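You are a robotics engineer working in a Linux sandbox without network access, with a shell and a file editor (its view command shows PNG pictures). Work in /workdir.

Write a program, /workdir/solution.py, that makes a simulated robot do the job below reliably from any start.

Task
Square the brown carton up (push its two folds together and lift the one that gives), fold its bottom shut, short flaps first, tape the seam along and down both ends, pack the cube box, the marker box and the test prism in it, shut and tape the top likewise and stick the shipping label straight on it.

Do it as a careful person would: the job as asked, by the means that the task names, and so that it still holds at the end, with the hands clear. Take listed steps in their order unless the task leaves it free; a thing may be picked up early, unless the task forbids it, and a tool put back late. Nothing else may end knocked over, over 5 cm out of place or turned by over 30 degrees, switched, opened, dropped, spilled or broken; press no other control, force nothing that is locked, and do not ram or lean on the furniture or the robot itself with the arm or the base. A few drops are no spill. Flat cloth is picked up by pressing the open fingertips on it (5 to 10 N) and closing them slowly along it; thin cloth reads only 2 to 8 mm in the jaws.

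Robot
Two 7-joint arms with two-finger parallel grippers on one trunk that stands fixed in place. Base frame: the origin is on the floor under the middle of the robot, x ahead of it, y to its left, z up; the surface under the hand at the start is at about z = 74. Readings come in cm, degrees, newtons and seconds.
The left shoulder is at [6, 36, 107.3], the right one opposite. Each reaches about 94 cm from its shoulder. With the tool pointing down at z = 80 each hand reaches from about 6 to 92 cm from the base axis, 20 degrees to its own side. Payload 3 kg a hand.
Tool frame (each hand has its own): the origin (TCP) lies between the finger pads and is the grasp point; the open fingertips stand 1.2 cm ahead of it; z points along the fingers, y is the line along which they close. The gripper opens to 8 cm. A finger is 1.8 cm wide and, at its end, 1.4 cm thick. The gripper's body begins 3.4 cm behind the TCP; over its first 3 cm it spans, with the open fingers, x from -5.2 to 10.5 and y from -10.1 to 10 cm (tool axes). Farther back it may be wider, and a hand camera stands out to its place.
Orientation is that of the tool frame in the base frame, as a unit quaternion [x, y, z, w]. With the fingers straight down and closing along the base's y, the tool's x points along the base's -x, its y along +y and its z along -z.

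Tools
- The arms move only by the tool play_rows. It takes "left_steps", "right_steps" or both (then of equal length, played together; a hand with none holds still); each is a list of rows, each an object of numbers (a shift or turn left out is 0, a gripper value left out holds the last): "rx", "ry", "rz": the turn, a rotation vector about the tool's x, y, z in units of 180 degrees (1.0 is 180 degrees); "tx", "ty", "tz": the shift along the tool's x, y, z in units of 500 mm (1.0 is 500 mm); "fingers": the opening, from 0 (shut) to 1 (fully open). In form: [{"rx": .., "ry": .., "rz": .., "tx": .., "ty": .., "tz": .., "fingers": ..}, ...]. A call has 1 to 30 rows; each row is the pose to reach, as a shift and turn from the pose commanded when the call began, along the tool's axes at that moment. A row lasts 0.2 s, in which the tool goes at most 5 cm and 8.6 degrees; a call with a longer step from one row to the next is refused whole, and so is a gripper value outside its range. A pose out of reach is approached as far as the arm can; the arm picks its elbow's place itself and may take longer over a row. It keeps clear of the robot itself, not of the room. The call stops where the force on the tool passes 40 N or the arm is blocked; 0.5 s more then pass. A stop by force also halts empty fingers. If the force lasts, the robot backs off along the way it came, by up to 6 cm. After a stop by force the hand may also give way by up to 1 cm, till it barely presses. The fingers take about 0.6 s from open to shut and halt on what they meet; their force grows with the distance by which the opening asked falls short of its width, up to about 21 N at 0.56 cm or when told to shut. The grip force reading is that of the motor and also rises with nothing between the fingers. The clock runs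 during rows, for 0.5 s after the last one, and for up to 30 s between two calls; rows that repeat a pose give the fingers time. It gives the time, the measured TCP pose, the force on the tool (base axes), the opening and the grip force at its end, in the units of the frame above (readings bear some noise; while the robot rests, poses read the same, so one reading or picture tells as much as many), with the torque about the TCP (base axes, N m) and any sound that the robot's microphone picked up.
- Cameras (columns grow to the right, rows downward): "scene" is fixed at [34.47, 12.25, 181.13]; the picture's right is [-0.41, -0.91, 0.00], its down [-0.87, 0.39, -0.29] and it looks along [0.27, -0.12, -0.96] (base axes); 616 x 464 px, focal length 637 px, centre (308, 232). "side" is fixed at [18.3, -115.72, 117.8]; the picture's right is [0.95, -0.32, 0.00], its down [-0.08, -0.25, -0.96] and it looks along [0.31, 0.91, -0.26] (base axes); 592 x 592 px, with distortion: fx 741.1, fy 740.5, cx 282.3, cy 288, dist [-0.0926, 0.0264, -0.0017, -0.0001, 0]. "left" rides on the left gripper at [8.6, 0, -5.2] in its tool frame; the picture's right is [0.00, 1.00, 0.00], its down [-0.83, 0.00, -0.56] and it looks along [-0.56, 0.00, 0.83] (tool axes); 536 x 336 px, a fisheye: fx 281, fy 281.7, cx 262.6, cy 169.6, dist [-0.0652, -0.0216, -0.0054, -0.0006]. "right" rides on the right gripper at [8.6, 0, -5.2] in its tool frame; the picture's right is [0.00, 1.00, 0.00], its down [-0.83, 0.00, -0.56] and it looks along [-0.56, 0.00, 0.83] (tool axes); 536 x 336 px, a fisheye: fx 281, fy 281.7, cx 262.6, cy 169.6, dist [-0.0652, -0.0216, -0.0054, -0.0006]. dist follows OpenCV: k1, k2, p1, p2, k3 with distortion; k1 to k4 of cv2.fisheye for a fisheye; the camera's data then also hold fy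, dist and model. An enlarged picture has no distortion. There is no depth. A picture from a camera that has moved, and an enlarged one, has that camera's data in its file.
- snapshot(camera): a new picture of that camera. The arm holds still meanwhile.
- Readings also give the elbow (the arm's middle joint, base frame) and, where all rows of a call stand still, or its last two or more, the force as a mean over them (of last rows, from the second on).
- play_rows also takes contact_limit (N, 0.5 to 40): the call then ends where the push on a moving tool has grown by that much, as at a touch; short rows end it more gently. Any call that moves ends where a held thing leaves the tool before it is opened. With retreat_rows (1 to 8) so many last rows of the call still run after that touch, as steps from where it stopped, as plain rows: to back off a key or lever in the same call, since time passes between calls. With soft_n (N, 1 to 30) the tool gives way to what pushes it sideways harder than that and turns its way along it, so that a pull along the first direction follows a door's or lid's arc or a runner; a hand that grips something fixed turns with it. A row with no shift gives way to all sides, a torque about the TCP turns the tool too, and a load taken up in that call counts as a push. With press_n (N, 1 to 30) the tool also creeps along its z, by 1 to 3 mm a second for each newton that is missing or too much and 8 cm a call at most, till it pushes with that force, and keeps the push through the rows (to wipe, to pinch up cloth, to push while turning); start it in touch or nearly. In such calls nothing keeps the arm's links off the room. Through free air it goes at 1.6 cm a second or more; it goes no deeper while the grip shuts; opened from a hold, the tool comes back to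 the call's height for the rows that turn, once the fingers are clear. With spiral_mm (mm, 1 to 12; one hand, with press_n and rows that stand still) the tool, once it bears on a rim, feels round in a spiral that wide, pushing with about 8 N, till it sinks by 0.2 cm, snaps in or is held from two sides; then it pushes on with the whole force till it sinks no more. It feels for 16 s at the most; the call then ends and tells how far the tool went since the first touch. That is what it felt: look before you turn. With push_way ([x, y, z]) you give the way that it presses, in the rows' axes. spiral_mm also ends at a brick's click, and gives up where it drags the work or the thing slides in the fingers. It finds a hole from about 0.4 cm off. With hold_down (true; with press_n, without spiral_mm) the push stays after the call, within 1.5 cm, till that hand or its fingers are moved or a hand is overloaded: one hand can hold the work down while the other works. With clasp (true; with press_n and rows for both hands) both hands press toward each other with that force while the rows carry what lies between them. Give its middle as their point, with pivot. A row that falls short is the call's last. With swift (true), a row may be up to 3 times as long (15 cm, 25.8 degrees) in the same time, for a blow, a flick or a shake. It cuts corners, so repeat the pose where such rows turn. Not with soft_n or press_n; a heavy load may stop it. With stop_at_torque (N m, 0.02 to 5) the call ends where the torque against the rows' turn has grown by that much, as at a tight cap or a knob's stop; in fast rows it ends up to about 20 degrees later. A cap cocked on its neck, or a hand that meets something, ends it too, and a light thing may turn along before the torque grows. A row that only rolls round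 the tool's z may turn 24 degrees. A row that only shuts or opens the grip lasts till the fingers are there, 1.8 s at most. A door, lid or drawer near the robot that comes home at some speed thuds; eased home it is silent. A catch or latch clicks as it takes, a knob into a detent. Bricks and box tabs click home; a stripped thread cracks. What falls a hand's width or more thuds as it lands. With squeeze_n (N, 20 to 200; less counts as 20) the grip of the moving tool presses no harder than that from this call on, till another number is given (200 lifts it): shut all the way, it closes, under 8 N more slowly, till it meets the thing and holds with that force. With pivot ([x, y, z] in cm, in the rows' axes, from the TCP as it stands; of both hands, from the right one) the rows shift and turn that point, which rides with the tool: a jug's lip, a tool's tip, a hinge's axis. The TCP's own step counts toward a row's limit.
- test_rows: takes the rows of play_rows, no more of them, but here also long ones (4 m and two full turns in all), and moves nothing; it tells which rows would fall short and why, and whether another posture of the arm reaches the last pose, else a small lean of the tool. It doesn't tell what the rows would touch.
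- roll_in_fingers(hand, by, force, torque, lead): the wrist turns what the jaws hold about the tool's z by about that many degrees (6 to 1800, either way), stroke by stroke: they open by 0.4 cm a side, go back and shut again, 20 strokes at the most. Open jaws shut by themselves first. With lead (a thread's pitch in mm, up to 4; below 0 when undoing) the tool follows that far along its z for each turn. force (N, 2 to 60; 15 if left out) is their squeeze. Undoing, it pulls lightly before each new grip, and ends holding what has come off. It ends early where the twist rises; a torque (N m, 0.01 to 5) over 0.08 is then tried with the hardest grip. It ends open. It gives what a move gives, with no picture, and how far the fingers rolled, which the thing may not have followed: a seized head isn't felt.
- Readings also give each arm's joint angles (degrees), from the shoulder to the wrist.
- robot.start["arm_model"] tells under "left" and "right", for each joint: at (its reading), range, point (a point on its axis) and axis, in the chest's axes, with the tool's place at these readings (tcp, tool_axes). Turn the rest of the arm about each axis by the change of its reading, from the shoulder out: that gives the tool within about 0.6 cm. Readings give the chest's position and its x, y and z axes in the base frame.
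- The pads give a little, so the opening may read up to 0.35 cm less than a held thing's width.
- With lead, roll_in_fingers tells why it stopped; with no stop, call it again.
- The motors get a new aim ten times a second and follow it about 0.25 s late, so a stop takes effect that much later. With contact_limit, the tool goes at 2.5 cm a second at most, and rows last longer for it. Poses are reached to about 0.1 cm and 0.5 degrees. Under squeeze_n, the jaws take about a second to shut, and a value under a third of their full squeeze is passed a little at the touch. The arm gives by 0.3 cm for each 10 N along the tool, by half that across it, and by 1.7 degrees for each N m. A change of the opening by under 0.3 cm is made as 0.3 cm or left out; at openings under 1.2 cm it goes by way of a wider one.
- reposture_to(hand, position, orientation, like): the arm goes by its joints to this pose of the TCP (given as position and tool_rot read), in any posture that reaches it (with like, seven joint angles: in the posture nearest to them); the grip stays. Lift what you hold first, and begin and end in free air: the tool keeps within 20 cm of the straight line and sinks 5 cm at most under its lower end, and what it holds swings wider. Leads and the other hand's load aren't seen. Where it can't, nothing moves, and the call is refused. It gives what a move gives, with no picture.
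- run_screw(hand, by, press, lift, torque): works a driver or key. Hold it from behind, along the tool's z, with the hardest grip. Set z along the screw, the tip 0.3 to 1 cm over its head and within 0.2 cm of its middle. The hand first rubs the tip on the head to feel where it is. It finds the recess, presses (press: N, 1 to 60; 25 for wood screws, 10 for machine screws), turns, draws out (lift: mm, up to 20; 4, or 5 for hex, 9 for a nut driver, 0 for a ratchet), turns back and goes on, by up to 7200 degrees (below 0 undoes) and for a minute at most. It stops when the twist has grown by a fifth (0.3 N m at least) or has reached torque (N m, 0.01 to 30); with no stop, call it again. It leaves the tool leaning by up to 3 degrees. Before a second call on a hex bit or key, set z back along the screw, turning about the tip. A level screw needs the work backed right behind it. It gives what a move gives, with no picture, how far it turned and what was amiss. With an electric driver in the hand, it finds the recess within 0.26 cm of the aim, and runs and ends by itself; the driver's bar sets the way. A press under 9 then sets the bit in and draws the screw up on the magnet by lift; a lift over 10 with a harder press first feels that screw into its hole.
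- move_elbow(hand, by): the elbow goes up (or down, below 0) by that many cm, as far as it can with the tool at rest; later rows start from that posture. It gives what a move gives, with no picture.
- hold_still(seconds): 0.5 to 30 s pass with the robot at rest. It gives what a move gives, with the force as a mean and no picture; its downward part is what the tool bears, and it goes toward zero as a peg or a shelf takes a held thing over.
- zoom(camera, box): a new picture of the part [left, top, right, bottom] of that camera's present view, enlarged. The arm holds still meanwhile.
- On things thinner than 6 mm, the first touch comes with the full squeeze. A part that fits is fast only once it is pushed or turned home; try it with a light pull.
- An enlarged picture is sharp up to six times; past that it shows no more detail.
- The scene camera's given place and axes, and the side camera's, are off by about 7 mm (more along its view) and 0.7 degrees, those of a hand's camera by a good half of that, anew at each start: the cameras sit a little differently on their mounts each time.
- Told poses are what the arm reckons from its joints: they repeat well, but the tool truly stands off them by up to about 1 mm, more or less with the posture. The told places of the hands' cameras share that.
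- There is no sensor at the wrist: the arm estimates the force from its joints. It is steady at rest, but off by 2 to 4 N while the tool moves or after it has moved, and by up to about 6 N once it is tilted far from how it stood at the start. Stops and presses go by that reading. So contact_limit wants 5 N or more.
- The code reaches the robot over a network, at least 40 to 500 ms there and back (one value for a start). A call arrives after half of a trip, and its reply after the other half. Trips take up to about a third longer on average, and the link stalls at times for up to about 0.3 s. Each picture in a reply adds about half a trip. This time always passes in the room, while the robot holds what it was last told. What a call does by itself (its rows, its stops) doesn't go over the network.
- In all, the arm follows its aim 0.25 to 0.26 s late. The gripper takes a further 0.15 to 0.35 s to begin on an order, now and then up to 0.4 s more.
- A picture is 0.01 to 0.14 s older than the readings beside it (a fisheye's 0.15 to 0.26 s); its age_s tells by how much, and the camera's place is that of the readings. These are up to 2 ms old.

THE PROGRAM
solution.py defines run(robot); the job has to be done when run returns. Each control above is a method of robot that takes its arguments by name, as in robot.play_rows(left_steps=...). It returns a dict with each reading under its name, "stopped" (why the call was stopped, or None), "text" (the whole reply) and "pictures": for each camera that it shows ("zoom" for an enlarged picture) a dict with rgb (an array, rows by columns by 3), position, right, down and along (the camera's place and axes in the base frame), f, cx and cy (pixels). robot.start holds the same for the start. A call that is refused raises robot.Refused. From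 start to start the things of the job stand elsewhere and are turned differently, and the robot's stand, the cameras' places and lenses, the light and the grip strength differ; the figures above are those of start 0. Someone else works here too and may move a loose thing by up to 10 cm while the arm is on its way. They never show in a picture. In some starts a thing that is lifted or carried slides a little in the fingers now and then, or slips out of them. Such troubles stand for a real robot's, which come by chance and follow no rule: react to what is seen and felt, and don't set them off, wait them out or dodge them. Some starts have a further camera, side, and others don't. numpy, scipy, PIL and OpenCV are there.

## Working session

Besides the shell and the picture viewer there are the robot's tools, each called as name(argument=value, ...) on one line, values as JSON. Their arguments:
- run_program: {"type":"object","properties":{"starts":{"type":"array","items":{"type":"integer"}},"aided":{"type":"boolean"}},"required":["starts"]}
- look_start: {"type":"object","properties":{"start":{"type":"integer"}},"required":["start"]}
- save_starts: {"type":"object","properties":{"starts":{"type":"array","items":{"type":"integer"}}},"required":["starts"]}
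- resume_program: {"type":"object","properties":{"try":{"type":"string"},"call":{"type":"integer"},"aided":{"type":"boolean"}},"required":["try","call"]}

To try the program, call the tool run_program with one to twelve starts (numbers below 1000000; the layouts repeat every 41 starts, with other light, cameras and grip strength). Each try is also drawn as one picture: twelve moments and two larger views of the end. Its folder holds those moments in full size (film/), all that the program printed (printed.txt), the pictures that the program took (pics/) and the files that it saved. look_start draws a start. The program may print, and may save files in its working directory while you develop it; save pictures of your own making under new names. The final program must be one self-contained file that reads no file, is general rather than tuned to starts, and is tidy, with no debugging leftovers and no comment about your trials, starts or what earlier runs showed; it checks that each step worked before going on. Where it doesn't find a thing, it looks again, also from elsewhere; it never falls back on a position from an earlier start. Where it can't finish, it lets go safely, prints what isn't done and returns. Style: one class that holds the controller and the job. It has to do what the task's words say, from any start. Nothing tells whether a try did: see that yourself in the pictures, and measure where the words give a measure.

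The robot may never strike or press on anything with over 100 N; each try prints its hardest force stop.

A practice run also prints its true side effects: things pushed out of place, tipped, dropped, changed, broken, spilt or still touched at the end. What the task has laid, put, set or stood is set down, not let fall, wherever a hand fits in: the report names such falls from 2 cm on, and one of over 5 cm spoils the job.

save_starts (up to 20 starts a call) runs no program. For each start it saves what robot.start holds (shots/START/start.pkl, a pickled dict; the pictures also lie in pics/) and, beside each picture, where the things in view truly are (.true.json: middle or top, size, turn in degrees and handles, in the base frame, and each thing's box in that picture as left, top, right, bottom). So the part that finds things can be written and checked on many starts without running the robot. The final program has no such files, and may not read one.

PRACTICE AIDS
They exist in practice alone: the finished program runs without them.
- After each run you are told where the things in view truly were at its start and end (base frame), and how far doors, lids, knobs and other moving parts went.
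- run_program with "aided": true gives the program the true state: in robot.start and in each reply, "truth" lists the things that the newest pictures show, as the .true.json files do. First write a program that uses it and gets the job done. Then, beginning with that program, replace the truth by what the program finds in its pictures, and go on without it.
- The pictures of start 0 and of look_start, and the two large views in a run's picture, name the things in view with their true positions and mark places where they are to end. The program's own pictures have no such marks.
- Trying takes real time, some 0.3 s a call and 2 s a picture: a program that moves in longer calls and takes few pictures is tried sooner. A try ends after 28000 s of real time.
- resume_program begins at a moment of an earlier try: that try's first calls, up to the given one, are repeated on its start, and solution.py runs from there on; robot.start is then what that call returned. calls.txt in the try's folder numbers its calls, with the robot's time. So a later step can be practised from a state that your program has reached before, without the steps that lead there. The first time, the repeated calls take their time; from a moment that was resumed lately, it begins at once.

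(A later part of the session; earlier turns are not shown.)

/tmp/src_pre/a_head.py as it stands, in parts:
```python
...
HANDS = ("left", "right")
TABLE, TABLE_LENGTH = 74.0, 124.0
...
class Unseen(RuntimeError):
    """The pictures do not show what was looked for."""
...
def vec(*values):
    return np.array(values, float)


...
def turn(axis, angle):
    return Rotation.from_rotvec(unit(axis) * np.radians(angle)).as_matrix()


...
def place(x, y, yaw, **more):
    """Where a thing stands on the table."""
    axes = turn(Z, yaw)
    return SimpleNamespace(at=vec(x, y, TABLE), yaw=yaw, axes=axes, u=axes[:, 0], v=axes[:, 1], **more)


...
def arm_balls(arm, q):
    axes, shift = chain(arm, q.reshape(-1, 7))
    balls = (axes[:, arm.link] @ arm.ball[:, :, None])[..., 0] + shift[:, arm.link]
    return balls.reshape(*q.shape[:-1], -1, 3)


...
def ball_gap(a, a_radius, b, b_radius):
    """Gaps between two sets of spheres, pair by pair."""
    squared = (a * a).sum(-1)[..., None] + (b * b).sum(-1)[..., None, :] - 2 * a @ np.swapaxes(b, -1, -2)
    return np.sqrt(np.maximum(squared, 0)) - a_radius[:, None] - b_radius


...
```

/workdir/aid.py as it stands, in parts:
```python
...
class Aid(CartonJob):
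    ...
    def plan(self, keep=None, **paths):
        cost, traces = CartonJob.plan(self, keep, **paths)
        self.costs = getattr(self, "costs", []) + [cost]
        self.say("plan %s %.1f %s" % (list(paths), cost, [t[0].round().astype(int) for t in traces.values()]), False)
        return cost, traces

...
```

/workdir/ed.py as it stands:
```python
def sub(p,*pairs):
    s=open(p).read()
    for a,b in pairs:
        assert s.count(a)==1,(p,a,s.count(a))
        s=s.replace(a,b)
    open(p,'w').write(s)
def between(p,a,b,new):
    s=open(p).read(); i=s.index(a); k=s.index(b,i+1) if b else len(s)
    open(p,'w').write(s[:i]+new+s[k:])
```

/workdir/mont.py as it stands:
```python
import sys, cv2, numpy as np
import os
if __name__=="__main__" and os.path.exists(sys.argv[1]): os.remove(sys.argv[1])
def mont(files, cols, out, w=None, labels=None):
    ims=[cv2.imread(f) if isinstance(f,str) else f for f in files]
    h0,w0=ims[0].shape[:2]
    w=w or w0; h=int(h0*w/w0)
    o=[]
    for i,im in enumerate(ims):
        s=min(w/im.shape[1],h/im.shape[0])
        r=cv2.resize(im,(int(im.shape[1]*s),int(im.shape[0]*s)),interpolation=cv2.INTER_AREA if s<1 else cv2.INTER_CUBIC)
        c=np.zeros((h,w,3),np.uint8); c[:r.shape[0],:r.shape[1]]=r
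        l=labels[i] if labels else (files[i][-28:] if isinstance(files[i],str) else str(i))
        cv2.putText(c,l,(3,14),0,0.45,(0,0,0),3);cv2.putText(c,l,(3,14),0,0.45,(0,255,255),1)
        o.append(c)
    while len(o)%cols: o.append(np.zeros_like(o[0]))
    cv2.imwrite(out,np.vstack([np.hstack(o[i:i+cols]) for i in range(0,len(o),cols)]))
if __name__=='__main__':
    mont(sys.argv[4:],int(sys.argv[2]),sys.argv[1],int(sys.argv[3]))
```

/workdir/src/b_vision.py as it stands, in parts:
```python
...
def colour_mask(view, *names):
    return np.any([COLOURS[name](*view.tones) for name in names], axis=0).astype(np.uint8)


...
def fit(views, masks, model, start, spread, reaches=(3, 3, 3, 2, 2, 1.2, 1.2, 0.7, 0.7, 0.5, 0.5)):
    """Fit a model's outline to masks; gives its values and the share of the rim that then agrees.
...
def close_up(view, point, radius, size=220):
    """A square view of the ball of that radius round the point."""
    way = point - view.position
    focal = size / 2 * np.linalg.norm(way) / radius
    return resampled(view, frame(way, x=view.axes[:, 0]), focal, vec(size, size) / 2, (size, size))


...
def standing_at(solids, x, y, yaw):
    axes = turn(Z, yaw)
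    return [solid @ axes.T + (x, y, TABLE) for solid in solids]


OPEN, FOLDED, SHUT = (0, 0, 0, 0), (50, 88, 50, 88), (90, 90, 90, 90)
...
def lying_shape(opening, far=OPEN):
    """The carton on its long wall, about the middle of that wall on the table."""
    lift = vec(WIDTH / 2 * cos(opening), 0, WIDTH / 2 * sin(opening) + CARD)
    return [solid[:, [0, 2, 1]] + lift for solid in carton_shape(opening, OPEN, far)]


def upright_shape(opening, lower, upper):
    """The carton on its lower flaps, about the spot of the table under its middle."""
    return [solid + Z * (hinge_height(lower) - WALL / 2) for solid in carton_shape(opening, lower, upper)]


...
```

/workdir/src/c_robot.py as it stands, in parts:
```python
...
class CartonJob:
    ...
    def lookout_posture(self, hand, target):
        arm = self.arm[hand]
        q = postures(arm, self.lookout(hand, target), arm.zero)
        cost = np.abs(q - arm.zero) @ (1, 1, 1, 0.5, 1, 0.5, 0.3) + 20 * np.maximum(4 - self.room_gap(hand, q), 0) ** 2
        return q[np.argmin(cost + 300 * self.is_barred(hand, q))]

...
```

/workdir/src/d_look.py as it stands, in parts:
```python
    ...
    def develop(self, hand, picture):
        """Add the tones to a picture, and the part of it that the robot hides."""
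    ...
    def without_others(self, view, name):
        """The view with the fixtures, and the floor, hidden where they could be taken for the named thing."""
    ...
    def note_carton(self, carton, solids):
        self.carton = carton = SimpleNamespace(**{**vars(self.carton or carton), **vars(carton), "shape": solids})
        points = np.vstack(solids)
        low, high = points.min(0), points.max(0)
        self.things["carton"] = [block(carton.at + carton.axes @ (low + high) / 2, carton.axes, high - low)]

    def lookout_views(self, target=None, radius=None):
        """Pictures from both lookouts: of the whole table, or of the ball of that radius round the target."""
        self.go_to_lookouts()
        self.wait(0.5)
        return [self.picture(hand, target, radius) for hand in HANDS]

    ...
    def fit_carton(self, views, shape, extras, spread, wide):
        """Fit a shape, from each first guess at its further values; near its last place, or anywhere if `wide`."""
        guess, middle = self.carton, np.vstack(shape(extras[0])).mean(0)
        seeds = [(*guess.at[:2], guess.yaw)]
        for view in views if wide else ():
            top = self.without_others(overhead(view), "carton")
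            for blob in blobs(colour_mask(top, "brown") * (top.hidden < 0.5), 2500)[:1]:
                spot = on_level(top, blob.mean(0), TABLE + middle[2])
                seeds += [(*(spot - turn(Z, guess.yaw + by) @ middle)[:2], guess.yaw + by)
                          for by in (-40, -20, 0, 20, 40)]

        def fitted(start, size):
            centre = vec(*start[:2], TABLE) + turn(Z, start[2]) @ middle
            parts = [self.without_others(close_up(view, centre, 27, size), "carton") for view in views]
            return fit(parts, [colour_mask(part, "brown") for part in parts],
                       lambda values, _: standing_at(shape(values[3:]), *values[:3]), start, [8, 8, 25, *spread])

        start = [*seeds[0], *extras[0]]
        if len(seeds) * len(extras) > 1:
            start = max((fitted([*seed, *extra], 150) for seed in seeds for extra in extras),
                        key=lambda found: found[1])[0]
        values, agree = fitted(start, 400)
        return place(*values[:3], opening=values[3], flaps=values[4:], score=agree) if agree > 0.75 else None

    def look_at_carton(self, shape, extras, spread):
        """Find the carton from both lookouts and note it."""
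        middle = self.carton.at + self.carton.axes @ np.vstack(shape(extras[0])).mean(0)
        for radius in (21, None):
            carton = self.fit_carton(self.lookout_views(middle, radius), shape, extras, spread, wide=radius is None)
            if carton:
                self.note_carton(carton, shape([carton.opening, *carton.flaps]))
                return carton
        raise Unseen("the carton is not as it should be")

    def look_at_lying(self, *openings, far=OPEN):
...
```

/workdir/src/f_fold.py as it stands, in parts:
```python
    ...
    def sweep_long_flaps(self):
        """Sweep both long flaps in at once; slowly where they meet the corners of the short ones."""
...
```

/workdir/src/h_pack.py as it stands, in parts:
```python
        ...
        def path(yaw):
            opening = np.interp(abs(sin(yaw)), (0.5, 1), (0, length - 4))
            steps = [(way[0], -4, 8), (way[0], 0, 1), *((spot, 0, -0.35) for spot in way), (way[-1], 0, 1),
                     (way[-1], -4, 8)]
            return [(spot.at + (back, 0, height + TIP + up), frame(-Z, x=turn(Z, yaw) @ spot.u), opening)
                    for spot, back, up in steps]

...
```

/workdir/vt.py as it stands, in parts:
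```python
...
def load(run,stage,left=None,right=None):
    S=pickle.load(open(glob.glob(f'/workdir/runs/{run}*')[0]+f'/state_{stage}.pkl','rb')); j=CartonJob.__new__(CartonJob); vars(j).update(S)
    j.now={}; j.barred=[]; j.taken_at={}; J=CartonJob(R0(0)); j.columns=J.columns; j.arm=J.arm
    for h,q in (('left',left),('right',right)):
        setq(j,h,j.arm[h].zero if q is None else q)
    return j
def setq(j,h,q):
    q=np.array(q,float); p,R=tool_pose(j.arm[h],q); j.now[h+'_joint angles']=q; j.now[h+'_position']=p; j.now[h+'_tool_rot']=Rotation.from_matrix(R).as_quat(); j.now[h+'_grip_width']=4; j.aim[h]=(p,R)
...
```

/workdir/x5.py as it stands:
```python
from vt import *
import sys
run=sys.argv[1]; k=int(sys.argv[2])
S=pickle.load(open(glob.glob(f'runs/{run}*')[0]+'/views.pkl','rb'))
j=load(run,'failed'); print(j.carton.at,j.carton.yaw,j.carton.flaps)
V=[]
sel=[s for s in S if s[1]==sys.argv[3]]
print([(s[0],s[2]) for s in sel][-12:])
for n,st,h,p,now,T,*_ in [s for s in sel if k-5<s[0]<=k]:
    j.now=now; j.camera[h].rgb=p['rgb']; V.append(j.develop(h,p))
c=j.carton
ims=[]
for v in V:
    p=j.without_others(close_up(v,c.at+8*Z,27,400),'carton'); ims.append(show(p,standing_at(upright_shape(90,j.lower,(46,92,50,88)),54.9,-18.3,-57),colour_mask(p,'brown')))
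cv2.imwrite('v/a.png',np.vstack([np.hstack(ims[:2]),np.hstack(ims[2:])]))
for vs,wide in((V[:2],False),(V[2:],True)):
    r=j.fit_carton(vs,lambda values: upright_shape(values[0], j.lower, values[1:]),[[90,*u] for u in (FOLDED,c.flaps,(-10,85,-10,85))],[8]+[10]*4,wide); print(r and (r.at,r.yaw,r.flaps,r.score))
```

View /workdir/v/a.png

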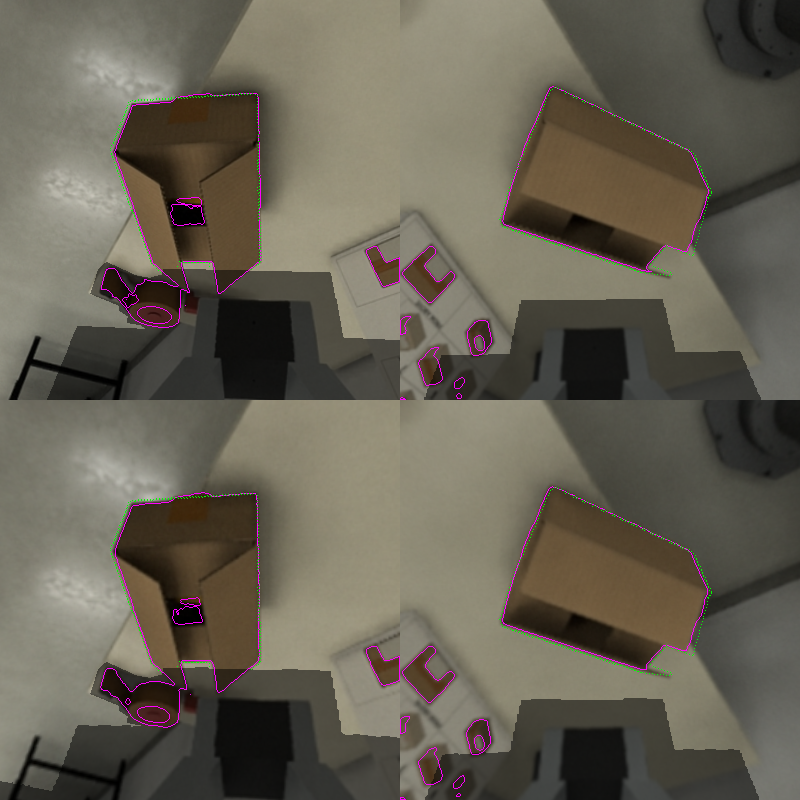

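```bash
cd /workdir; cat >> x5.py <<'E'
print(j.near_edge, j.lower, FOLDED)
shape=lambda values: upright_shape(values[0], j.lower, values[1:])
for vs in (V[:2],V[2:]):
  for u in (FOLDED,c.flaps,(-10,85,-10,85)):
    for size in (150,400):
        start=[*c.at[:2],c.yaw,90,*u]; centre=vec(*start[:2],TABLE)+turn(Z,start[2])@np.vstack(shape([90,*FOLDED])).mean(0)
        parts=[j.without_others(close_up(view,centre,27,size),'carton') for view in vs]
        print(size,fit(parts,[colour_mask(p,'brown') for p in parts],lambda values,_: standing_at(shape(values[3:]),*values[:3]),start,[8,8,25,8,10,10,10,10]))
E
OMP_NUM_THREADS=1 python x5.py 080_start17 511 long2; sed -n 150,248p src/b_vision.py
```

```text
[ 55.37 -18.13  74.  ] -56.73727432443967 [50.96 90.82 35.34 88.5 ]
[(461, 'left'), (462, 'right'), (472, 'left'), (473, 'right'), (490, 'left'), (491, 'right'), (507, 'left'), (508, 'right'), (510, 'left'), (511, 'right'), (516, 'right'), (526, 'right')]
None
None
48.333333333333336 (90, 90, 90, 90) (50, 88, 50, 88)
150 (array([ 55.02, -18.33, -57.66,  92.31,  50.07,  88.52,  50.23,  88.64]), np.float64(0.7288629737609329))
400 (array([ 55.01, -18.34, -57.64,  92.31,  50.92,  88.28,  45.58,  88.58]), np.float64(0.755223880597015))
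150 (array([ 55.02, -18.32, -57.66,  92.23,  50.44,  92.72,  41.42,  88.72]), np.float64(0.7671641791044777))
400 (array([ 55.02, -18.34, -57.6 ,  92.3 ,  50.98,  91.14,  43.5 ,  88.75]), np.float64(0.8054662379421221))
150 (array([ 55.06, -18.41, -57.82,  93.38,  -6.63,  85.27,  -6.51,  85.07]), np.float64(0.6283783783783784))
400 (array([ 55.1 , -18.48, -57.67,  93.8 ,  13.63,  85.1 ,   5.02,  85.25]), np.float64(0.6129032258064516))
150 (array([ 55.04, -18.47, -57.05,  92.42,  49.99,  88.47,  50.64,  88.37]), np.float64(0.6913946587537092))
400 (array([ 55.02, -18.5 , -57.32,  92.79,  49.9 ,  88.52,  47.66,  88.58]), np.float64(0.6696969696969697))
150 (array([ 55.05, -18.46, -57.01,  92.26,  50.39,  91.99,  39.76,  88.49]), np.float64(0.740506329113924))
400 (array([ 55.02, -18.49, -57.31,  92.75,  49.97,  90.97,  43.18,  88.58]), np.float64(0.7275693311582382))
150 (array([ 55.05, -18.55, -57.21,  93.33,  -6.44,  85.15,  -0.75,  84.97]), np.float64(0.696319018404908))
400 (array([ 55.07, -18.58, -57.45,  93.74,  19.32,  84.92,   6.54,  85.17]), np.float64(0.583732057416268))
# ---------------------------------------------------------------- shapes, as lists of convex solids

def cuboid(low, high):
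    return corners(block(np.add(low, high) / 2, np.eye(3), np.subtract(high, low)))


def disc(x, y, radius, *heights):
    return np.array([(x + radius * cos(a), y + radius * sin(a), z) for a in range(0, 360, 15) for z in heights])


def standing_at(solids, x, y, yaw):
    axes = turn(Z, yaw)
    return [solid @ axes.T + (x, y, TABLE) for solid in solids]


OPEN, FOLDED, SHUT = (0, 0, 0, 0), (50, 88, 50, 88), (90, 90, 90, 90)


def carton_shape(opening, lower, upper):
    """Walls and flaps about the carton's middle: x along it, y across, z toward the upper flaps.

    Walls count from the one at -y, anticlockwise; a flap's angle is 90 when it is folded shut.
    """
    slant = WIDTH * vec(cos(opening), sin(opening), 0) / 2
    ends = [i * LENGTH / 2 * X + j * slant for i, j in ((-1, -1), (1, -1), (1, 1), (-1, 1))]
    solids = []
    for i in range(4):
        a, b = ends[i], ends[(i + 1) % 4]
        along = (b - a) / (LENGTH, WIDTH)[i % 2]
        out, half, width = vec(along[1], -along[0], 0), WALL / 2 - CARD * (i % 2), (FLAP, SHORT_FLAP)[i % 2]
        solids.append(np.array([p + out * d + Z * z for p in (a, b) for d in (0, CARD) for z in (-half, half)]))
        for sign, angle in ((-1, lower[i]), (1, upper[i])):
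            way, face = sign * Z * cos(angle) - out * sin(angle), out * cos(angle) + sign * Z * sin(angle)
            solids.append(np.array([p + sign * half * Z + way * r + face * d for p in (a + 0.3 * along, b - 0.3 * along)
                                    for r in (0, width) for d in (0, CARD)]))
    return solids


def lying_shape(opening, far=OPEN):
    """The carton on its long wall, about the middle of that wall on the table."""
    lift = vec(WIDTH / 2 * cos(opening), 0, WIDTH / 2 * sin(opening) + CARD)
    return [solid[:, [0, 2, 1]] + lift for solid in carton_shape(opening, OPEN, far)]


def upright_shape(opening, lower, upper):
    """The carton on its lower flaps, about the spot of the table under its middle."""
    return [solid + Z * (hinge_height(lower) - WALL / 2) for solid in carton_shape(opening, lower, upper)]


def hinge_height(lower):
    """Height of the upper long flaps' folds above the table."""
    return WALL + (CARD if lower == SHUT else FLAP + 0.1)


# Each item: length, width, height, colours, shape.
ITEMS = {
    "marker box": (9.0, 4.6, 3.4, ("blue",), [cuboid((-4.5, -2.3, 0), (4.5, 2.3, 3.4))]),
    "test prism": (10.0, 4.2, 3.6, ("yellow",),
                   [np.array([(x, 2.1 * cos(a), 1.8 + 2.1 * sin(a)) for x in (-5, 5) for a in range(0, 360, 60)])]),
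    "cube box": (8.2, 5.4, 3.0, ("white",), [cuboid((-4.1, -2.7, 2.8), (4.1, 2.7, 3.0))]),
}

# The items in the order of packing: the height at which each is held, its place along the seam, the height of what
# it is set on, and the roll of the hand that gets it there past the end walls.
PACKING = {
    "cube box": SimpleNamespace(grip=2.3, along=-2.1, floor=CARD, roll=18),
    "marker box": SimpleNamespace(grip=2.6, along=0.4, floor=CARD, roll=0),
    "test prism": SimpleNamespace(grip=2.0, along=0.4, floor=CARD + 3.4, roll=0),
}
PACKING_LEAN = 20.0

# The tape gun's frame has its origin in the handle's middle, x toward the nose and z along the roller.
GUN_LEVEL = 2.9
GUN_RED = [cuboid((-6.3, -1, GUN_LEVEL - 1.35), (6.3, 1, GUN_LEVEL + 1.35)), disc(12.3, 2.8, 3.4, 2 * GUN_LEVEL)]
ROLLER, ROLLER_RADIUS = vec(23.4, -3.45, 0), 1.3
GUN_BALANCE = vec(10, 1.7, 0)
GUN_GRIP = vec(5, 0, 0.3), frame(leaning(-X, 24), x=X)


def gun_boxes(gun):
    """The lying gun as obstacles: handle, roll and nose."""
    parts = (((0, 0, 2.3), 0, (13, 2.4, 4.6)), ((12.6, 2.7, 2.9), 0, (10, 10, 5.8)),
             ((12.6, 2.7, 2.9), 45, (10, 10, 5.8)), ((20.7, -1.8, 2.9), -25, (9, 3.6, 5.8)))
    return [block(gun.at + gun.axes @ at, gun.axes @ turn(Z, yaw), size) for at, yaw, size in parts]


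def gun_balls(grip):
    """Spheres, in the tool frame, that cover the gun when the tool has this pose in the gun's frame."""
    parts = ((-5, 0, 1.9), (-1, 0, 1.9), (10.2, 2.7, 3.3), (12.6, 5.1, 3.3), (15, 2.7, 3.3), (12.6, 0.3, 3.3),
             (19, -1.5, 3.1), (22.5, -2.7, 3.2))
    return [((vec(x, y, 0) - grip[0]) @ grip[1], radius) for x, y, radius in parts]


# The label lies on its feeder with its free end toward +x; the leaflet leans back toward +x.
LABEL_LENGTH, LABEL_WIDTH, FEEDER_HEIGHT = 11.4, 7.6, 7.5
LABEL_SHAPE = [cuboid((-LABEL_LENGTH / 2, -LABEL_WIDTH / 2, FEEDER_HEIGHT),
                      (LABEL_LENGTH / 2, LABEL_WIDTH / 2, FEEDER_HEIGHT))]
LEAFLET = block((7.65, 0, 13.25), turn(Y, 30), (0.4, 42, 30.6))
```

```bash
cd /workdir; cat src/e_square.py; grep -n "look_at_upright\|look_at_lying\|self.seen" src/[f-z]*.py | cut -c1-170; cat runs/07[1-9]*/log.txt runs/08*/log.txt | grep -a "^## saw" | sed 's/.* s\([01]\.[0-9]*\) .*/\1/' | sort -n | uniq -c | head -20 | tr '\n' ';'; grep -c LOST runs/07[1-9]*/log.txt runs/08*/log.txt | grep -v ":0"
```

```text
    # ------------------------------------------------------------ making room

    def footprint_gap(self, spot, low, high, boxes):
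        """Least gap between a rectangle about a place on the table and the boxes."""
        grid = np.stack(np.meshgrid(np.linspace(low[0], high[0], 14), np.linspace(low[1], high[1], 10), [1.0]), -1)
        points = spot.at + grid.reshape(-1, 3) @ spot.axes.T
        return min(distance_to(points, box).min() for box in boxes)

    def choose_station(self):
        """Where the carton is folded, taped and packed: in easy reach, clear of all else."""
        boxes = self.boxes("carton")

        def cost(spot):
            x, y, _ = spot.at
            crowd = 16.5 - min(distance_to(spot.at + Z, box) for box in boxes)
            home = 16 - min(distance_to(spot.at + Z, box) for box in gun_boxes(self.gun_home))
            behind = 23 - (self.leaflet.at - spot.at) @ self.leaflet.u if self.leaflet else 0
            edge = self.near_edge + 14 - x
            reach = (x - 54) ** 2 / 60 + ((x - 54) / 7) ** 4 + (y + 13 - 0.75 * max(x - 54, 0)) ** 2 / 30
            return sum(max(lack, 0) ** 2 for lack in (crowd, home, behind / 2, edge / 2)) + reach

        rows = self.near_edge + np.arange(10.5, 32, 1.5)
        self.station = min((place(x, y, STATION_YAW) for x in rows for y in range(-19, -4, 2)), key=cost)

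    def squaring_cost(self, flat, boxes):
        """How much the things about it are in the way of squaring the carton up at that place."""
        hands = [self.backstop(flat, 3), shifted(self.backstop(flat, 25), -1.5 * flat.u),
                 shifted(self.cradle(flat, 2), 2.7 * flat.u), self.cradle(flat, 25)]
        wall = flat.at + np.array([(-11.5 - h, v, h) for h in (3, 7.5) for v in np.linspace(-13, 13, 9)]) @ flat.axes.T
        gaps = (hand_gap(hands, boxes) - 1.2, self.footprint_gap(flat, (-11, -13.2), (27, 13.2), boxes) - 0.5,
                min(distance_to(wall, box).min() for box in boxes) - 1)
        overhang = self.near_edge - 3 - min((flat.at + flat.axes @ (u, -13, 0))[0] for u in (-11, 27))
        return sum(min(gap, 0) ** 2 for gap in gaps) + max(overhang, 0) ** 2 / 10 + max(abs(flat.yaw + 82) - 24, 0) / 5

    def best_flat_place(self, boxes):
        """The place for the flat carton that costs least, with the way to it, and that cost."""
        now = self.carton
        middle = now.at + 8 * now.u

        def between(goal, share):
            yaw = now.yaw + (goal.yaw - now.yaw) * share
            return place(*(middle + (goal.at + 8 * goal.u - middle) * share - 8 * turn(Z, yaw)[:, 0])[:2], yaw)

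        def cost(goal):
            return (self.squaring_cost(goal, boxes) + 0.15 + np.linalg.norm(goal.at + 8 * goal.u - middle) / 60
                    + abs(goal.yaw - now.yaw) / 200)

        goals = [place(x, y, yaw) for x in self.near_edge + np.arange(12, 32, 3) for y in range(-22, 1, 3)
                 for yaw in range(-100, -55, 10)]
        ranked = sorted(((cost(goal), i) for i, goal in enumerate(goals)))[:25]
        options = [(self.squaring_cost(now, boxes), [])]
        for value, i in ranked:
            way = [between(goals[i], share) for share in np.linspace(0, 1, 7)[1:]]
            swept = min(self.footprint_gap(spot, (-11, -13.2), (27, 13.2), boxes) for spot in way)
            options.append((value + max(-swept, 0) ** 2, way))
        return min(options, key=lambda option: option[0])

    def make_room(self):
        """Slide the tape gun aside, and the flat carton to a free place if the work needs that."""
        self.bring_gun_to(self.gun_place())
        self.choose_station()
        self.look_at_lying(2)
        for _ in range(3):
            way = self.best_flat_place(self.boxes("carton"))[1]
            if not way:
                return
            self.attempt(self.drag_flat, way)
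            self.look_at_lying(2)
            if self.squaring_cost(self.carton, self.boxes("carton")) < 0.8:
                return

    def drag_flat(self, way):
        """Press both hands on the flat carton and take it along the way."""
        def path(along, across, camera):
            steps = [(self.carton, 12), (self.carton, 2), *((flat, 0.3) for flat in [self.carton, *way])]
            return [(flat.at + flat.axes @ (along, across, height + TIP), frame(-Z, x=flat.axes @ camera), 4)
                    for flat, height in steps]

        choices = [{"left": path(along, across, left), "right": path(21, across, right)}
                   for along, across in ((-5, 0), (-5, -9), (-5, 9))
                   for left, right in ((-Y, -Y), (-X, -Y), (-Y, X), (-X, X))]
        choices.sort(key=lambda paths: -min(1.0, hand_gap(sum(paths.values(), []), self.boxes("carton"))))
        paths = self.first_in_reach(choices)
        self.prepare(paths)
        self.move(**stretch(paths, 1, 2))
        self.move(step=0.5, **stretch(paths, 2, 3))
        self.move(step=1.2, swing=4, **stretch(paths, 3, None))
        self.withdraw(left=10 * Z, right=10 * Z)
        self.note_carton(way[-1], lying_shape(2))

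    # ------------------------------------------------------------ squaring up

    @staticmethod
    def backstop(flat, lean):
        """The left fingertips on the table against the fold that stays down."""
        axes = frame(leaning(-flat.u, lean), x=-flat.u)
        return flat.at - flat.u * LENGTH / 2 + Z * (0.25 + 1.8 * sin(lean)) + axes @ (0.9, 0, -TIP), axes, 5

    @staticmethod
    def cradle(flat, opening):
        """The outer right finger at the fold that lifts; from half way up, the inner one bears on the top wall."""
        axes = frame(leaning(flat.u, np.interp(opening, (45, 75), (22, 6.2))), y=-flat.u)
        push = np.interp(opening, (14, 45, 80, 95), (1.5, 0.15, 0.15, 0))
        press = np.interp(opening, (62, 78, 86, 105), (0, 0.6, 0.6, 0.15))
        tip = flat.at + flat.u * (LENGTH / 2 + WIDTH * cos(opening) - push) + Z * (0.1 + WIDTH * sin(opening) - press)
        return tip + axes @ (0, 2, -TIP), axes, 4

    def square_up(self):
        """Open the carton, and take it past square for long enough that it stays square."""
        for _ in range(5):
            if self.carton.opening > 84:
                return
            self.attempt(self.open_walls)
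            self.note_carton(self.carton, lying_shape(90) + lying_shape(60))
            self.look_at_lying(88, 55, 20)
        if self.carton.opening < 78:
            raise RuntimeError("the carton does not stay square")

    def open_walls(self):
        flat = self.carton
        start = 2 if flat.opening < 5 else flat.opening
        first = np.linspace(start, 88, 28)
        beside = shifted(self.cradle(flat, start),
                         flat.u * np.interp(start, (14, 45), (2.7, 1.4)) + Z * 0.6 * (start > 62))
        right = [shifted(beside, 12 * Z), shifted(beside, 2 * Z), beside,
                 *(self.cradle(flat, a) for a in (start, *first))]
        past = [self.cradle(flat, a) for a in np.linspace(88, 133, 16)]
        stop = [shifted(self.backstop(flat, np.interp(a, (14, 50), (3, 25))),
                        -flat.u * np.interp(a, (78, 88), (0, 0.5)))
                for a in (start, *first)]
        outside = shifted(stop[0], -0.6 * flat.u)
        left = [shifted(outside, 12 * Z - 3 * flat.u), shifted(outside, 2 * Z - 0.5 * flat.u), outside] + stop
        away = [shifted(stop[-1], Z - flat.u), shifted(stop[-1], 5 * Z - 3 * flat.u),
                (stop[-1][0] + 22 * Z - 13 * flat.u, self.backstop(flat, 10)[1])]
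        self.prepare({"left": left + away, "right": right + right[-1:] * 3 + past})
        self.move(left=left[:2], right=right[:2])
        self.move(step=0.6, left=left[2:3], right=right[2:3])
        self.move(step=0.4, left=left[3:4], right=right[3:4])
        self.move(step=1, left=left[4:], right=right[4:])
        self.move(step=2, left=away)
        self.move(step=1, right=past)
        self.wait(30)
        self.move(step=1, right=[shifted(self.cradle(flat, a), Z * np.interp(a, (92, 110), (0.55, 0)))
                                 for a in np.linspace(133, 88, 14)])
        self.withdraw(right=7 * Z + flat.u)

    # ------------------------------------------------------------ moving the carton between both hands

    @staticmethod
    def clasp_paths(start, goal, roll, tilts):
        """Both hands' poses to take the carton to the goal between the pads of their outer fingers.

        They press the end walls under the upper edge; to roll the carton toward its y, at the corner toward its -y.
        """
        middle = np.vstack(start.shape[::3]).mean(0)
        hull = np.vstack(start.shape) - middle
        top = np.vstack(start.shape[::3])[:, 2].max() - middle[2]
        lean, spot = (24, vec(0, 1.4 - WIDTH / 2, top - 1.5)) if roll else (17, vec(0, 0, top - 1.6))
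        paths, up = {}, 1 if roll else 0
        for hand, out, tilt, camera in zip(HANDS, (-X, X), tilts, (1, -1)):
            tool = turn(X, tilt) @ frame(leaning(out, lean), x=camera * Y)
            pad = tool @ (0, 4 * np.sign(tool[:, 1] @ out), TIP)

            def pose(share, lift, off):
                axes = turn(Z, start.yaw + wrap(goal.yaw - start.yaw) * share) @ turn(X, -roll * share)
                at = (start.at + start.axes @ middle) * (1 - share) ** 2 + goal.at * share * (2 - share)
                at[2] = TABLE - (hull @ axes.T)[:, 2].min() + lift
                return at + axes @ (spot + out * (LENGTH / 2 + CARD + off) - pad), axes @ tool, 8

            paths[hand] = [shifted(pose(0, 0, 2), 7 * Z), pose(0, 0, 1.5), pose(0, 0, 0.7), pose(0, 0, -SQUEEZE),
                           *(pose(share, up, -SQUEEZE) for share in np.linspace(0, 1, 13)),
                           pose(1, 0, -SQUEEZE), pose(1, 0, 1.2), shifted(pose(1, 0, 2), 7 * Z)]
        return paths

    def clasp(self, goals, shape_then, roll, tilts):
        """Take the carton to whichever of the goals suits the arms best."""
        start = self.carton
        choices = [(goal, self.clasp_paths(start, goal, roll, pair)) for goal in goals for pair in tilts]
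        goal, paths = choices[self.prepare(*(paths for _, paths in choices))]
        self.move(step=2, **stretch(paths, 0, 3))
        before = self.force("left") - self.force("right")
        self.move(step=0.3, rest=3, **stretch(paths, 3, 4))
        if (self.force("left") - self.force("right") - before) @ start.u > -6:
            raise Stopped("the hands did not meet the carton")
        self.move(step=1.2, swing=4, **stretch(paths, 4, -3))
        self.move(step=0.3, **stretch(paths, -3, -2))
        self.move(step=0.6, rest=0, **stretch(paths, -2, -1))
        self.note_carton(place(*goal.at[:2], goal.yaw), shape_then)
        self.move(step=2.5, rest=0, **stretch(paths, -1, None))

    def standing_paths(self, lying, far):
        """Ways for a hand that pinches the upper flap at the end toward -y to stand the carton on its other end."""
        goal, half = self.station, WIDTH / 2 * sin(lying.opening) + CARD
        middle = lying.at + Z * half + lying.u * WIDTH / 2 * cos(lying.opening)
        pinch = vec(WIDTH / 2 * cos(lying.opening), -11.3, half - CARD / 2)
        hull = cuboid((-11.4, -WALL / 2 - FLAP, -half), (11.4, hinge_height(far) - WALL / 2, half))

        def path(dip, camera):
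            def pose(share, lift):
                axes = turn(Z, lying.yaw + wrap(goal.yaw - lying.yaw) * share ** 2) @ turn(X, -90 * min(1, share * 1.2))
                at = middle + (goal.at - middle) * share ** 2
                at[2] = TABLE - (hull @ axes.T)[:, 2].min() + lift
                return at + axes @ pinch, axes @ turn(X, -dip * max(0, 1 - share * 3)) @ frame(Y, x=camera)

            grasp = pose(0, 0)
            before = shifted(grasp, -5 * grasp[1][:, 2])
            return [shifted(before, 4 * Z), before, grasp,
                    *(pose(share, 1.5 * min(1, share * 4)) for share in np.linspace(0, 1, 13)[1:]), pose(1, 0)]

        return [{"right": path(dip, camera)} for dip in (10, 22) for camera in (-X, X)]

    def pinch_and_stand(self, far):
        choices = self.standing_paths(self.carton, far)
        poses = choices[self.prepare(*choices)]["right"]
        self.move(step=2, right=[(*pose, 4.5) for pose in poses[:3]])
        self.grip(right=0)
        if self.opening("right") > 0.05:
            self.move(step=1.5, swing=4, right=poses[3:-1])
            self.move(step=0.4, right=poses[-1:])
            self.note_carton(self.station, upright_shape(90, far, OPEN))
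        self.grip(right=3)
        self.withdraw(right=-7 * self.aim["right"][1][:, 2])

    def place_to_stand_up(self, far):
        """The lying carton, turned on the spot just so far that the right hand gets at its end with ease.

        It isn't shifted, as that would fold it up again.
        """
        carton = self.carton
        spots = [place(*carton.at[:2], yaw, opening=carton.opening)
                 for yaw in (carton.yaw, -55, -40, -25, -10) if yaw == carton.yaw or yaw > carton.yaw + 8]
        return next((spot for spot in spots
                     if min(self.plan(**paths)[0] for paths in self.standing_paths(spot, far)) < 6.5),
                    spots[-1])

    def turn_lying(self, yaw):
        self.attempt(self.clasp, [place(*self.carton.at[:2], yaw)], self.carton.shape, 0, ((0, 0), (0, 25), (-20, 25)))

    def stand_up(self, far):
        """Stand the lying carton at the station, on its end toward +y, whose flaps are as given."""
        for _ in range(7):
            sagged = self.carton.opening < 70
            yaw = min(self.carton.yaw, -60) if sagged else self.place_to_stand_up(far).yaw
            if abs(yaw - self.carton.yaw) > 8:
                self.turn_lying(yaw)
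            elif sagged:
                self.square_up()
            else:
                self.attempt(self.pinch_and_stand, far)
                if self.seen(self.look_at_upright, far, OPEN):
                    self.lower = far
                    return
            self.look_at_lying(88, 60, far=far)
        raise RuntimeError("the carton could not be stood up")

    def turn_over(self):
        """Lay the carton on its side, taped end away from the right hand, and stand it on that end."""
        for _ in range(3):
            x, y, _ = self.station.at
            goals = [place(min(x, max(58, self.near_edge + 13)), min(y, -14), yaw) for yaw in (-35, -50, -68)]
            self.attempt(self.clasp, goals, lying_shape(90, SHUT), 90, ((25, 78),))
            if self.seen(self.look_at_lying, 90, far=SHUT):
                return self.stand_up(SHUT)
            self.look_at_upright(OPEN, SHUT)
        raise RuntimeError("the carton could not be turned over")
src/f_fold.py:13:            now = self.look_at_upright(self.lower, wanted, before).flaps
src/f_fold.py:126:            flaps = self.look_at_upright(self.lower, FOLDED, before, (-10, 85, -10, 85)).flaps
src/g_tape.py:285:            self.look_at_upright(self.lower, self.carton.flaps)
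src/g_tape.py:323:            if min(self.look_at_upright(self.lower, SHUT, FOLDED).flaps[::2]) > 80 and self.bare_stretches() <= laid:
src/h_pack.py:153:                self.look_at_upright(self.lower, self.carton.flaps)
src/i_label.py:95:        self.look_at_upright(SHUT, SHUT)
      2 0.77;      4 0.78;      5 0.79;      4 0.80;      7 0.81;     11 0.82;     17 0.83;     16 0.84;     23 0.85;     28 0.86;     29 0.87;     34 0.88;     40 0.89;     39 0.90;     47 0.91;     45 0.92;     48 0.93;     55 0.94;     52 0.95;     43 0.96;runs/073_start34/log.txt:2
runs/075_start34/log.txt:1
runs/080_start17/log.txt:1
```

```bash
cd /workdir; python - <<'E'
from ed import *
sub('src/d_look.py',('''        return place(*values[:3], opening=values[3], flaps=values[4:], score=agree) if agree > 0.75 else None
''','''        return place(*values[:3], opening=values[3], flaps=values[4:], score=agree)
'''),('''        for radius in (21, None):
            carton = self.fit_carton(self.lookout_views(middle, radius), shape, extras, spread, wide=radius is None)
            if carton:
                self.note_carton(carton, shape([carton.opening, *carton.flaps]))
                return carton
        raise Unseen("the carton is not as it should be")
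''','''        carton = self.fit_carton(self.lookout_views(middle, 21), shape, extras, spread, wide=False)
        if carton.score < 0.75:
            again = self.fit_carton(self.lookout_views(), shape, extras, spread, wide=True)
            carton = max(carton, again, key=lambda found: found.score)
        if carton.score < 0.63:
            raise Unseen("the carton is not as it should be")
        self.note_carton(carton, shape([carton.opening, *carton.flaps]))
        return carton
'''))
E
cat > x6.py <<'E'
from vt import *
import sys,os
up=lambda low:(lambda v: upright_shape(v[0],low,v[1:]))
for d in sorted(glob.glob('runs/080*')+glob.glob('runs/077*'))[int(sys.argv[1])::4]:
    if not os.path.exists(d+'/state_turn.pkl'): continue
    S=pickle.load(open(d+'/views.pkl','rb')); o=d[5:]
    for st,prev in(('square','square'),('stand','stand'),('tape','tape'),('turn','turn')):
        j=load('080_start7','room'); vars(j).update({k:v for k,v in pickle.load(open(d+f'/state_{prev}.pkl','rb')).items() if k not in('arm','columns')})
        V=[]
        for n,s_,h,p,now,T,*_ in [s for s in S if s[1]==st and s[3].get('model')!='fisheye' and abs(s[4][s[2]+'_position'][2]-115)<1][-2:]:
            j.now=now; V.append(j.develop(h,p))
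        if st=='square': r=j.fit_carton(V,up(OPEN),[[90,*OPEN]],[8]+[10]*4,True)
        if st=='stand': r=j.fit_carton(V,lambda v: lying_shape(v[0],OPEN),[[88],[60]],[30],True)
        if st=='tape': r=j.fit_carton(V,lambda v: lying_shape(v[0],SHUT),[[90]],[30],True)
        if st=='turn': r=j.fit_carton(V,lambda v: lying_shape(v[0],SHUT),[[88],[60]],[30],True)
        o+=' %s %.2f'%(st,r.score)
    print(o,flush=True)
E
export OMP_NUM_THREADS=1; python x6.py 0 & python x6.py 1; wait
```

```text
077_start11 square 0.30 stand 0.27 tape 0.44 turn 0.33
077_start32 square 0.34 stand 0.28 tape 0.42 turn 0.27
080_start10 square 0.19 stand 0.29 tape 0.40 turn 0.31
077_start39 square 0.14 stand 0.33 tape 0.40 turn 0.29
080_start14 square 0.28 stand 0.27 tape 0.34 turn 0.26
080_start18 square 0.24 stand 0.29 tape 0.38 turn 0.29
080_start19 square 0.39 stand 0.24 tape 0.38 turn 0.28
080_start46 square 0.27 stand 0.23 tape 0.37 turn 0.28
080_start7 square 0.56 stand 0.25 tape 0.37 turn 0.30
```

```bash
cd /workdir; cat > x7.py <<'E'
from vt import *
import sys,os
class Got(Exception): pass
for d in sorted(glob.glob('runs/080*')):
  for st in ('short','short2'):
    if not os.path.exists(d+f'/state_{st}.pkl'): continue
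    j=load('080_start7','room'); vars(j).update({k:v for k,v in pickle.load(open(d+f'/state_{st}.pkl','rb')).items() if k not in('arm','columns')})
    for h in HANDS: setq(j,h,j.lookout_posture(h,j.station.at))
    def prep(*ch):
        P=[j.plan(**c) for c in ch]; b=int(np.argmin([p[0] for p in P])); tr=P[b][1]
        G=ball_gap(arm_balls(j.arm['left'],tr['left']),j.arm['left'].radius,arm_balls(j.arm['right'],tr['right']),j.arm['right'].radius)[8:16]
        i=np.unravel_index(G.argmin(),G.shape)
        print(d[5:],st,b,'%.1f'%P[b][0],tr['right'][0].round().astype(int),'gap %.1f'%G.min(),[int(a) for a in i]); raise Got
    j.prepare=prep
    try: j.sweep_long_flaps()
    except Got: pass
E
OMP_NUM_THREADS=1 python x7.py
```

```text
080_start10 short 0 3.8 [102 -68 -65 137 -57  89  12] gap 5.0 [4, 10, 13]
080_start10 short2 1 4.1 [-61 -55  75 144  57  70 -70] gap 5.2 [4, 10, 11]
080_start14 short 0 4.1 [-61 -46  69 132  45  74 -67] gap 4.7 [4, 10, 11]
080_start14 short2 2 4.2 [-66 -59  79 139  61  74 -70] gap 4.9 [4, 10, 11]
080_start15 short 0 3.4 [ 93 -68 -61 144 -54  88  10] gap 5.4 [4, 10, 13]
080_start15 short2 0 4.0 [ 92 -66 -72 149 -62  78  17] gap 5.2 [4, 10, 13]
080_start17 short 1 4.2 [ 10 -14   4 137   1  58 -39] gap 5.2 [4, 10, 13]
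080_start17 short2 2 4.9 [-69 -54  78 140  57  70 -72] gap 5.0 [4, 10, 11]
080_start18 short 0 3.5 [ 92 -63 -61 143 -51  84  10] gap 4.9 [4, 10, 13]
080_start18 short2 0 4.3 [ 92 -66 -71 150 -62  78  18] gap 5.2 [4, 10, 13]
080_start19 short 0 3.6 [-49 -53  58 144  44  76 -69] gap 4.7 [4, 10, 11]
080_start19 short2 0 4.4 [ 92 -66 -71 150 -62  79  17] gap 5.4 [4, 10, 13]
080_start3 short 0 3.9 [102 -67 -65 137 -57  89  13] gap 4.9 [4, 10, 13]
080_start3 short2 0 4.5 [ 98 -62 -74 145 -61  76  19] gap 6.1 [4, 10, 13]
080_start42 short 1 4.7 [ 24  -7  -8 129  -1  58 -36] gap 5.4 [4, 10, 13]
080_start42 short2 2 5.2 [-78 -66  81 131  66  81 -77] gap 4.6 [4, 10, 11]
080_start46 short 0 3.5 [-49 -52  58 144  44  75 -69] gap 4.9 [4, 10, 11]
080_start46 short2 0 4.1 [ 93 -66 -72 149 -63  79  16] gap 5.4 [4, 10, 13]
080_start7 short 2 4.3 [-68 -54  72 129  51  80 -71] gap 4.7 [4, 10, 11]
080_start7 short2 1 5.2 [104 -58 -73 147 -58  72  39] gap 4.7 [4, 10, 13]
080_start73 short 2 4.2 [-67 -54  71 129  51  80 -72] gap 4.8 [4, 10, 11]
080_start9 short 0 3.6 [ 95 -68 -62 142 -55  88  11] gap 5.1 [4, 10, 13]
080_start9 short2 0 4.2 [ 93 -66 -72 149 -62  78  17] gap 5.2 [4, 10, 13]
```

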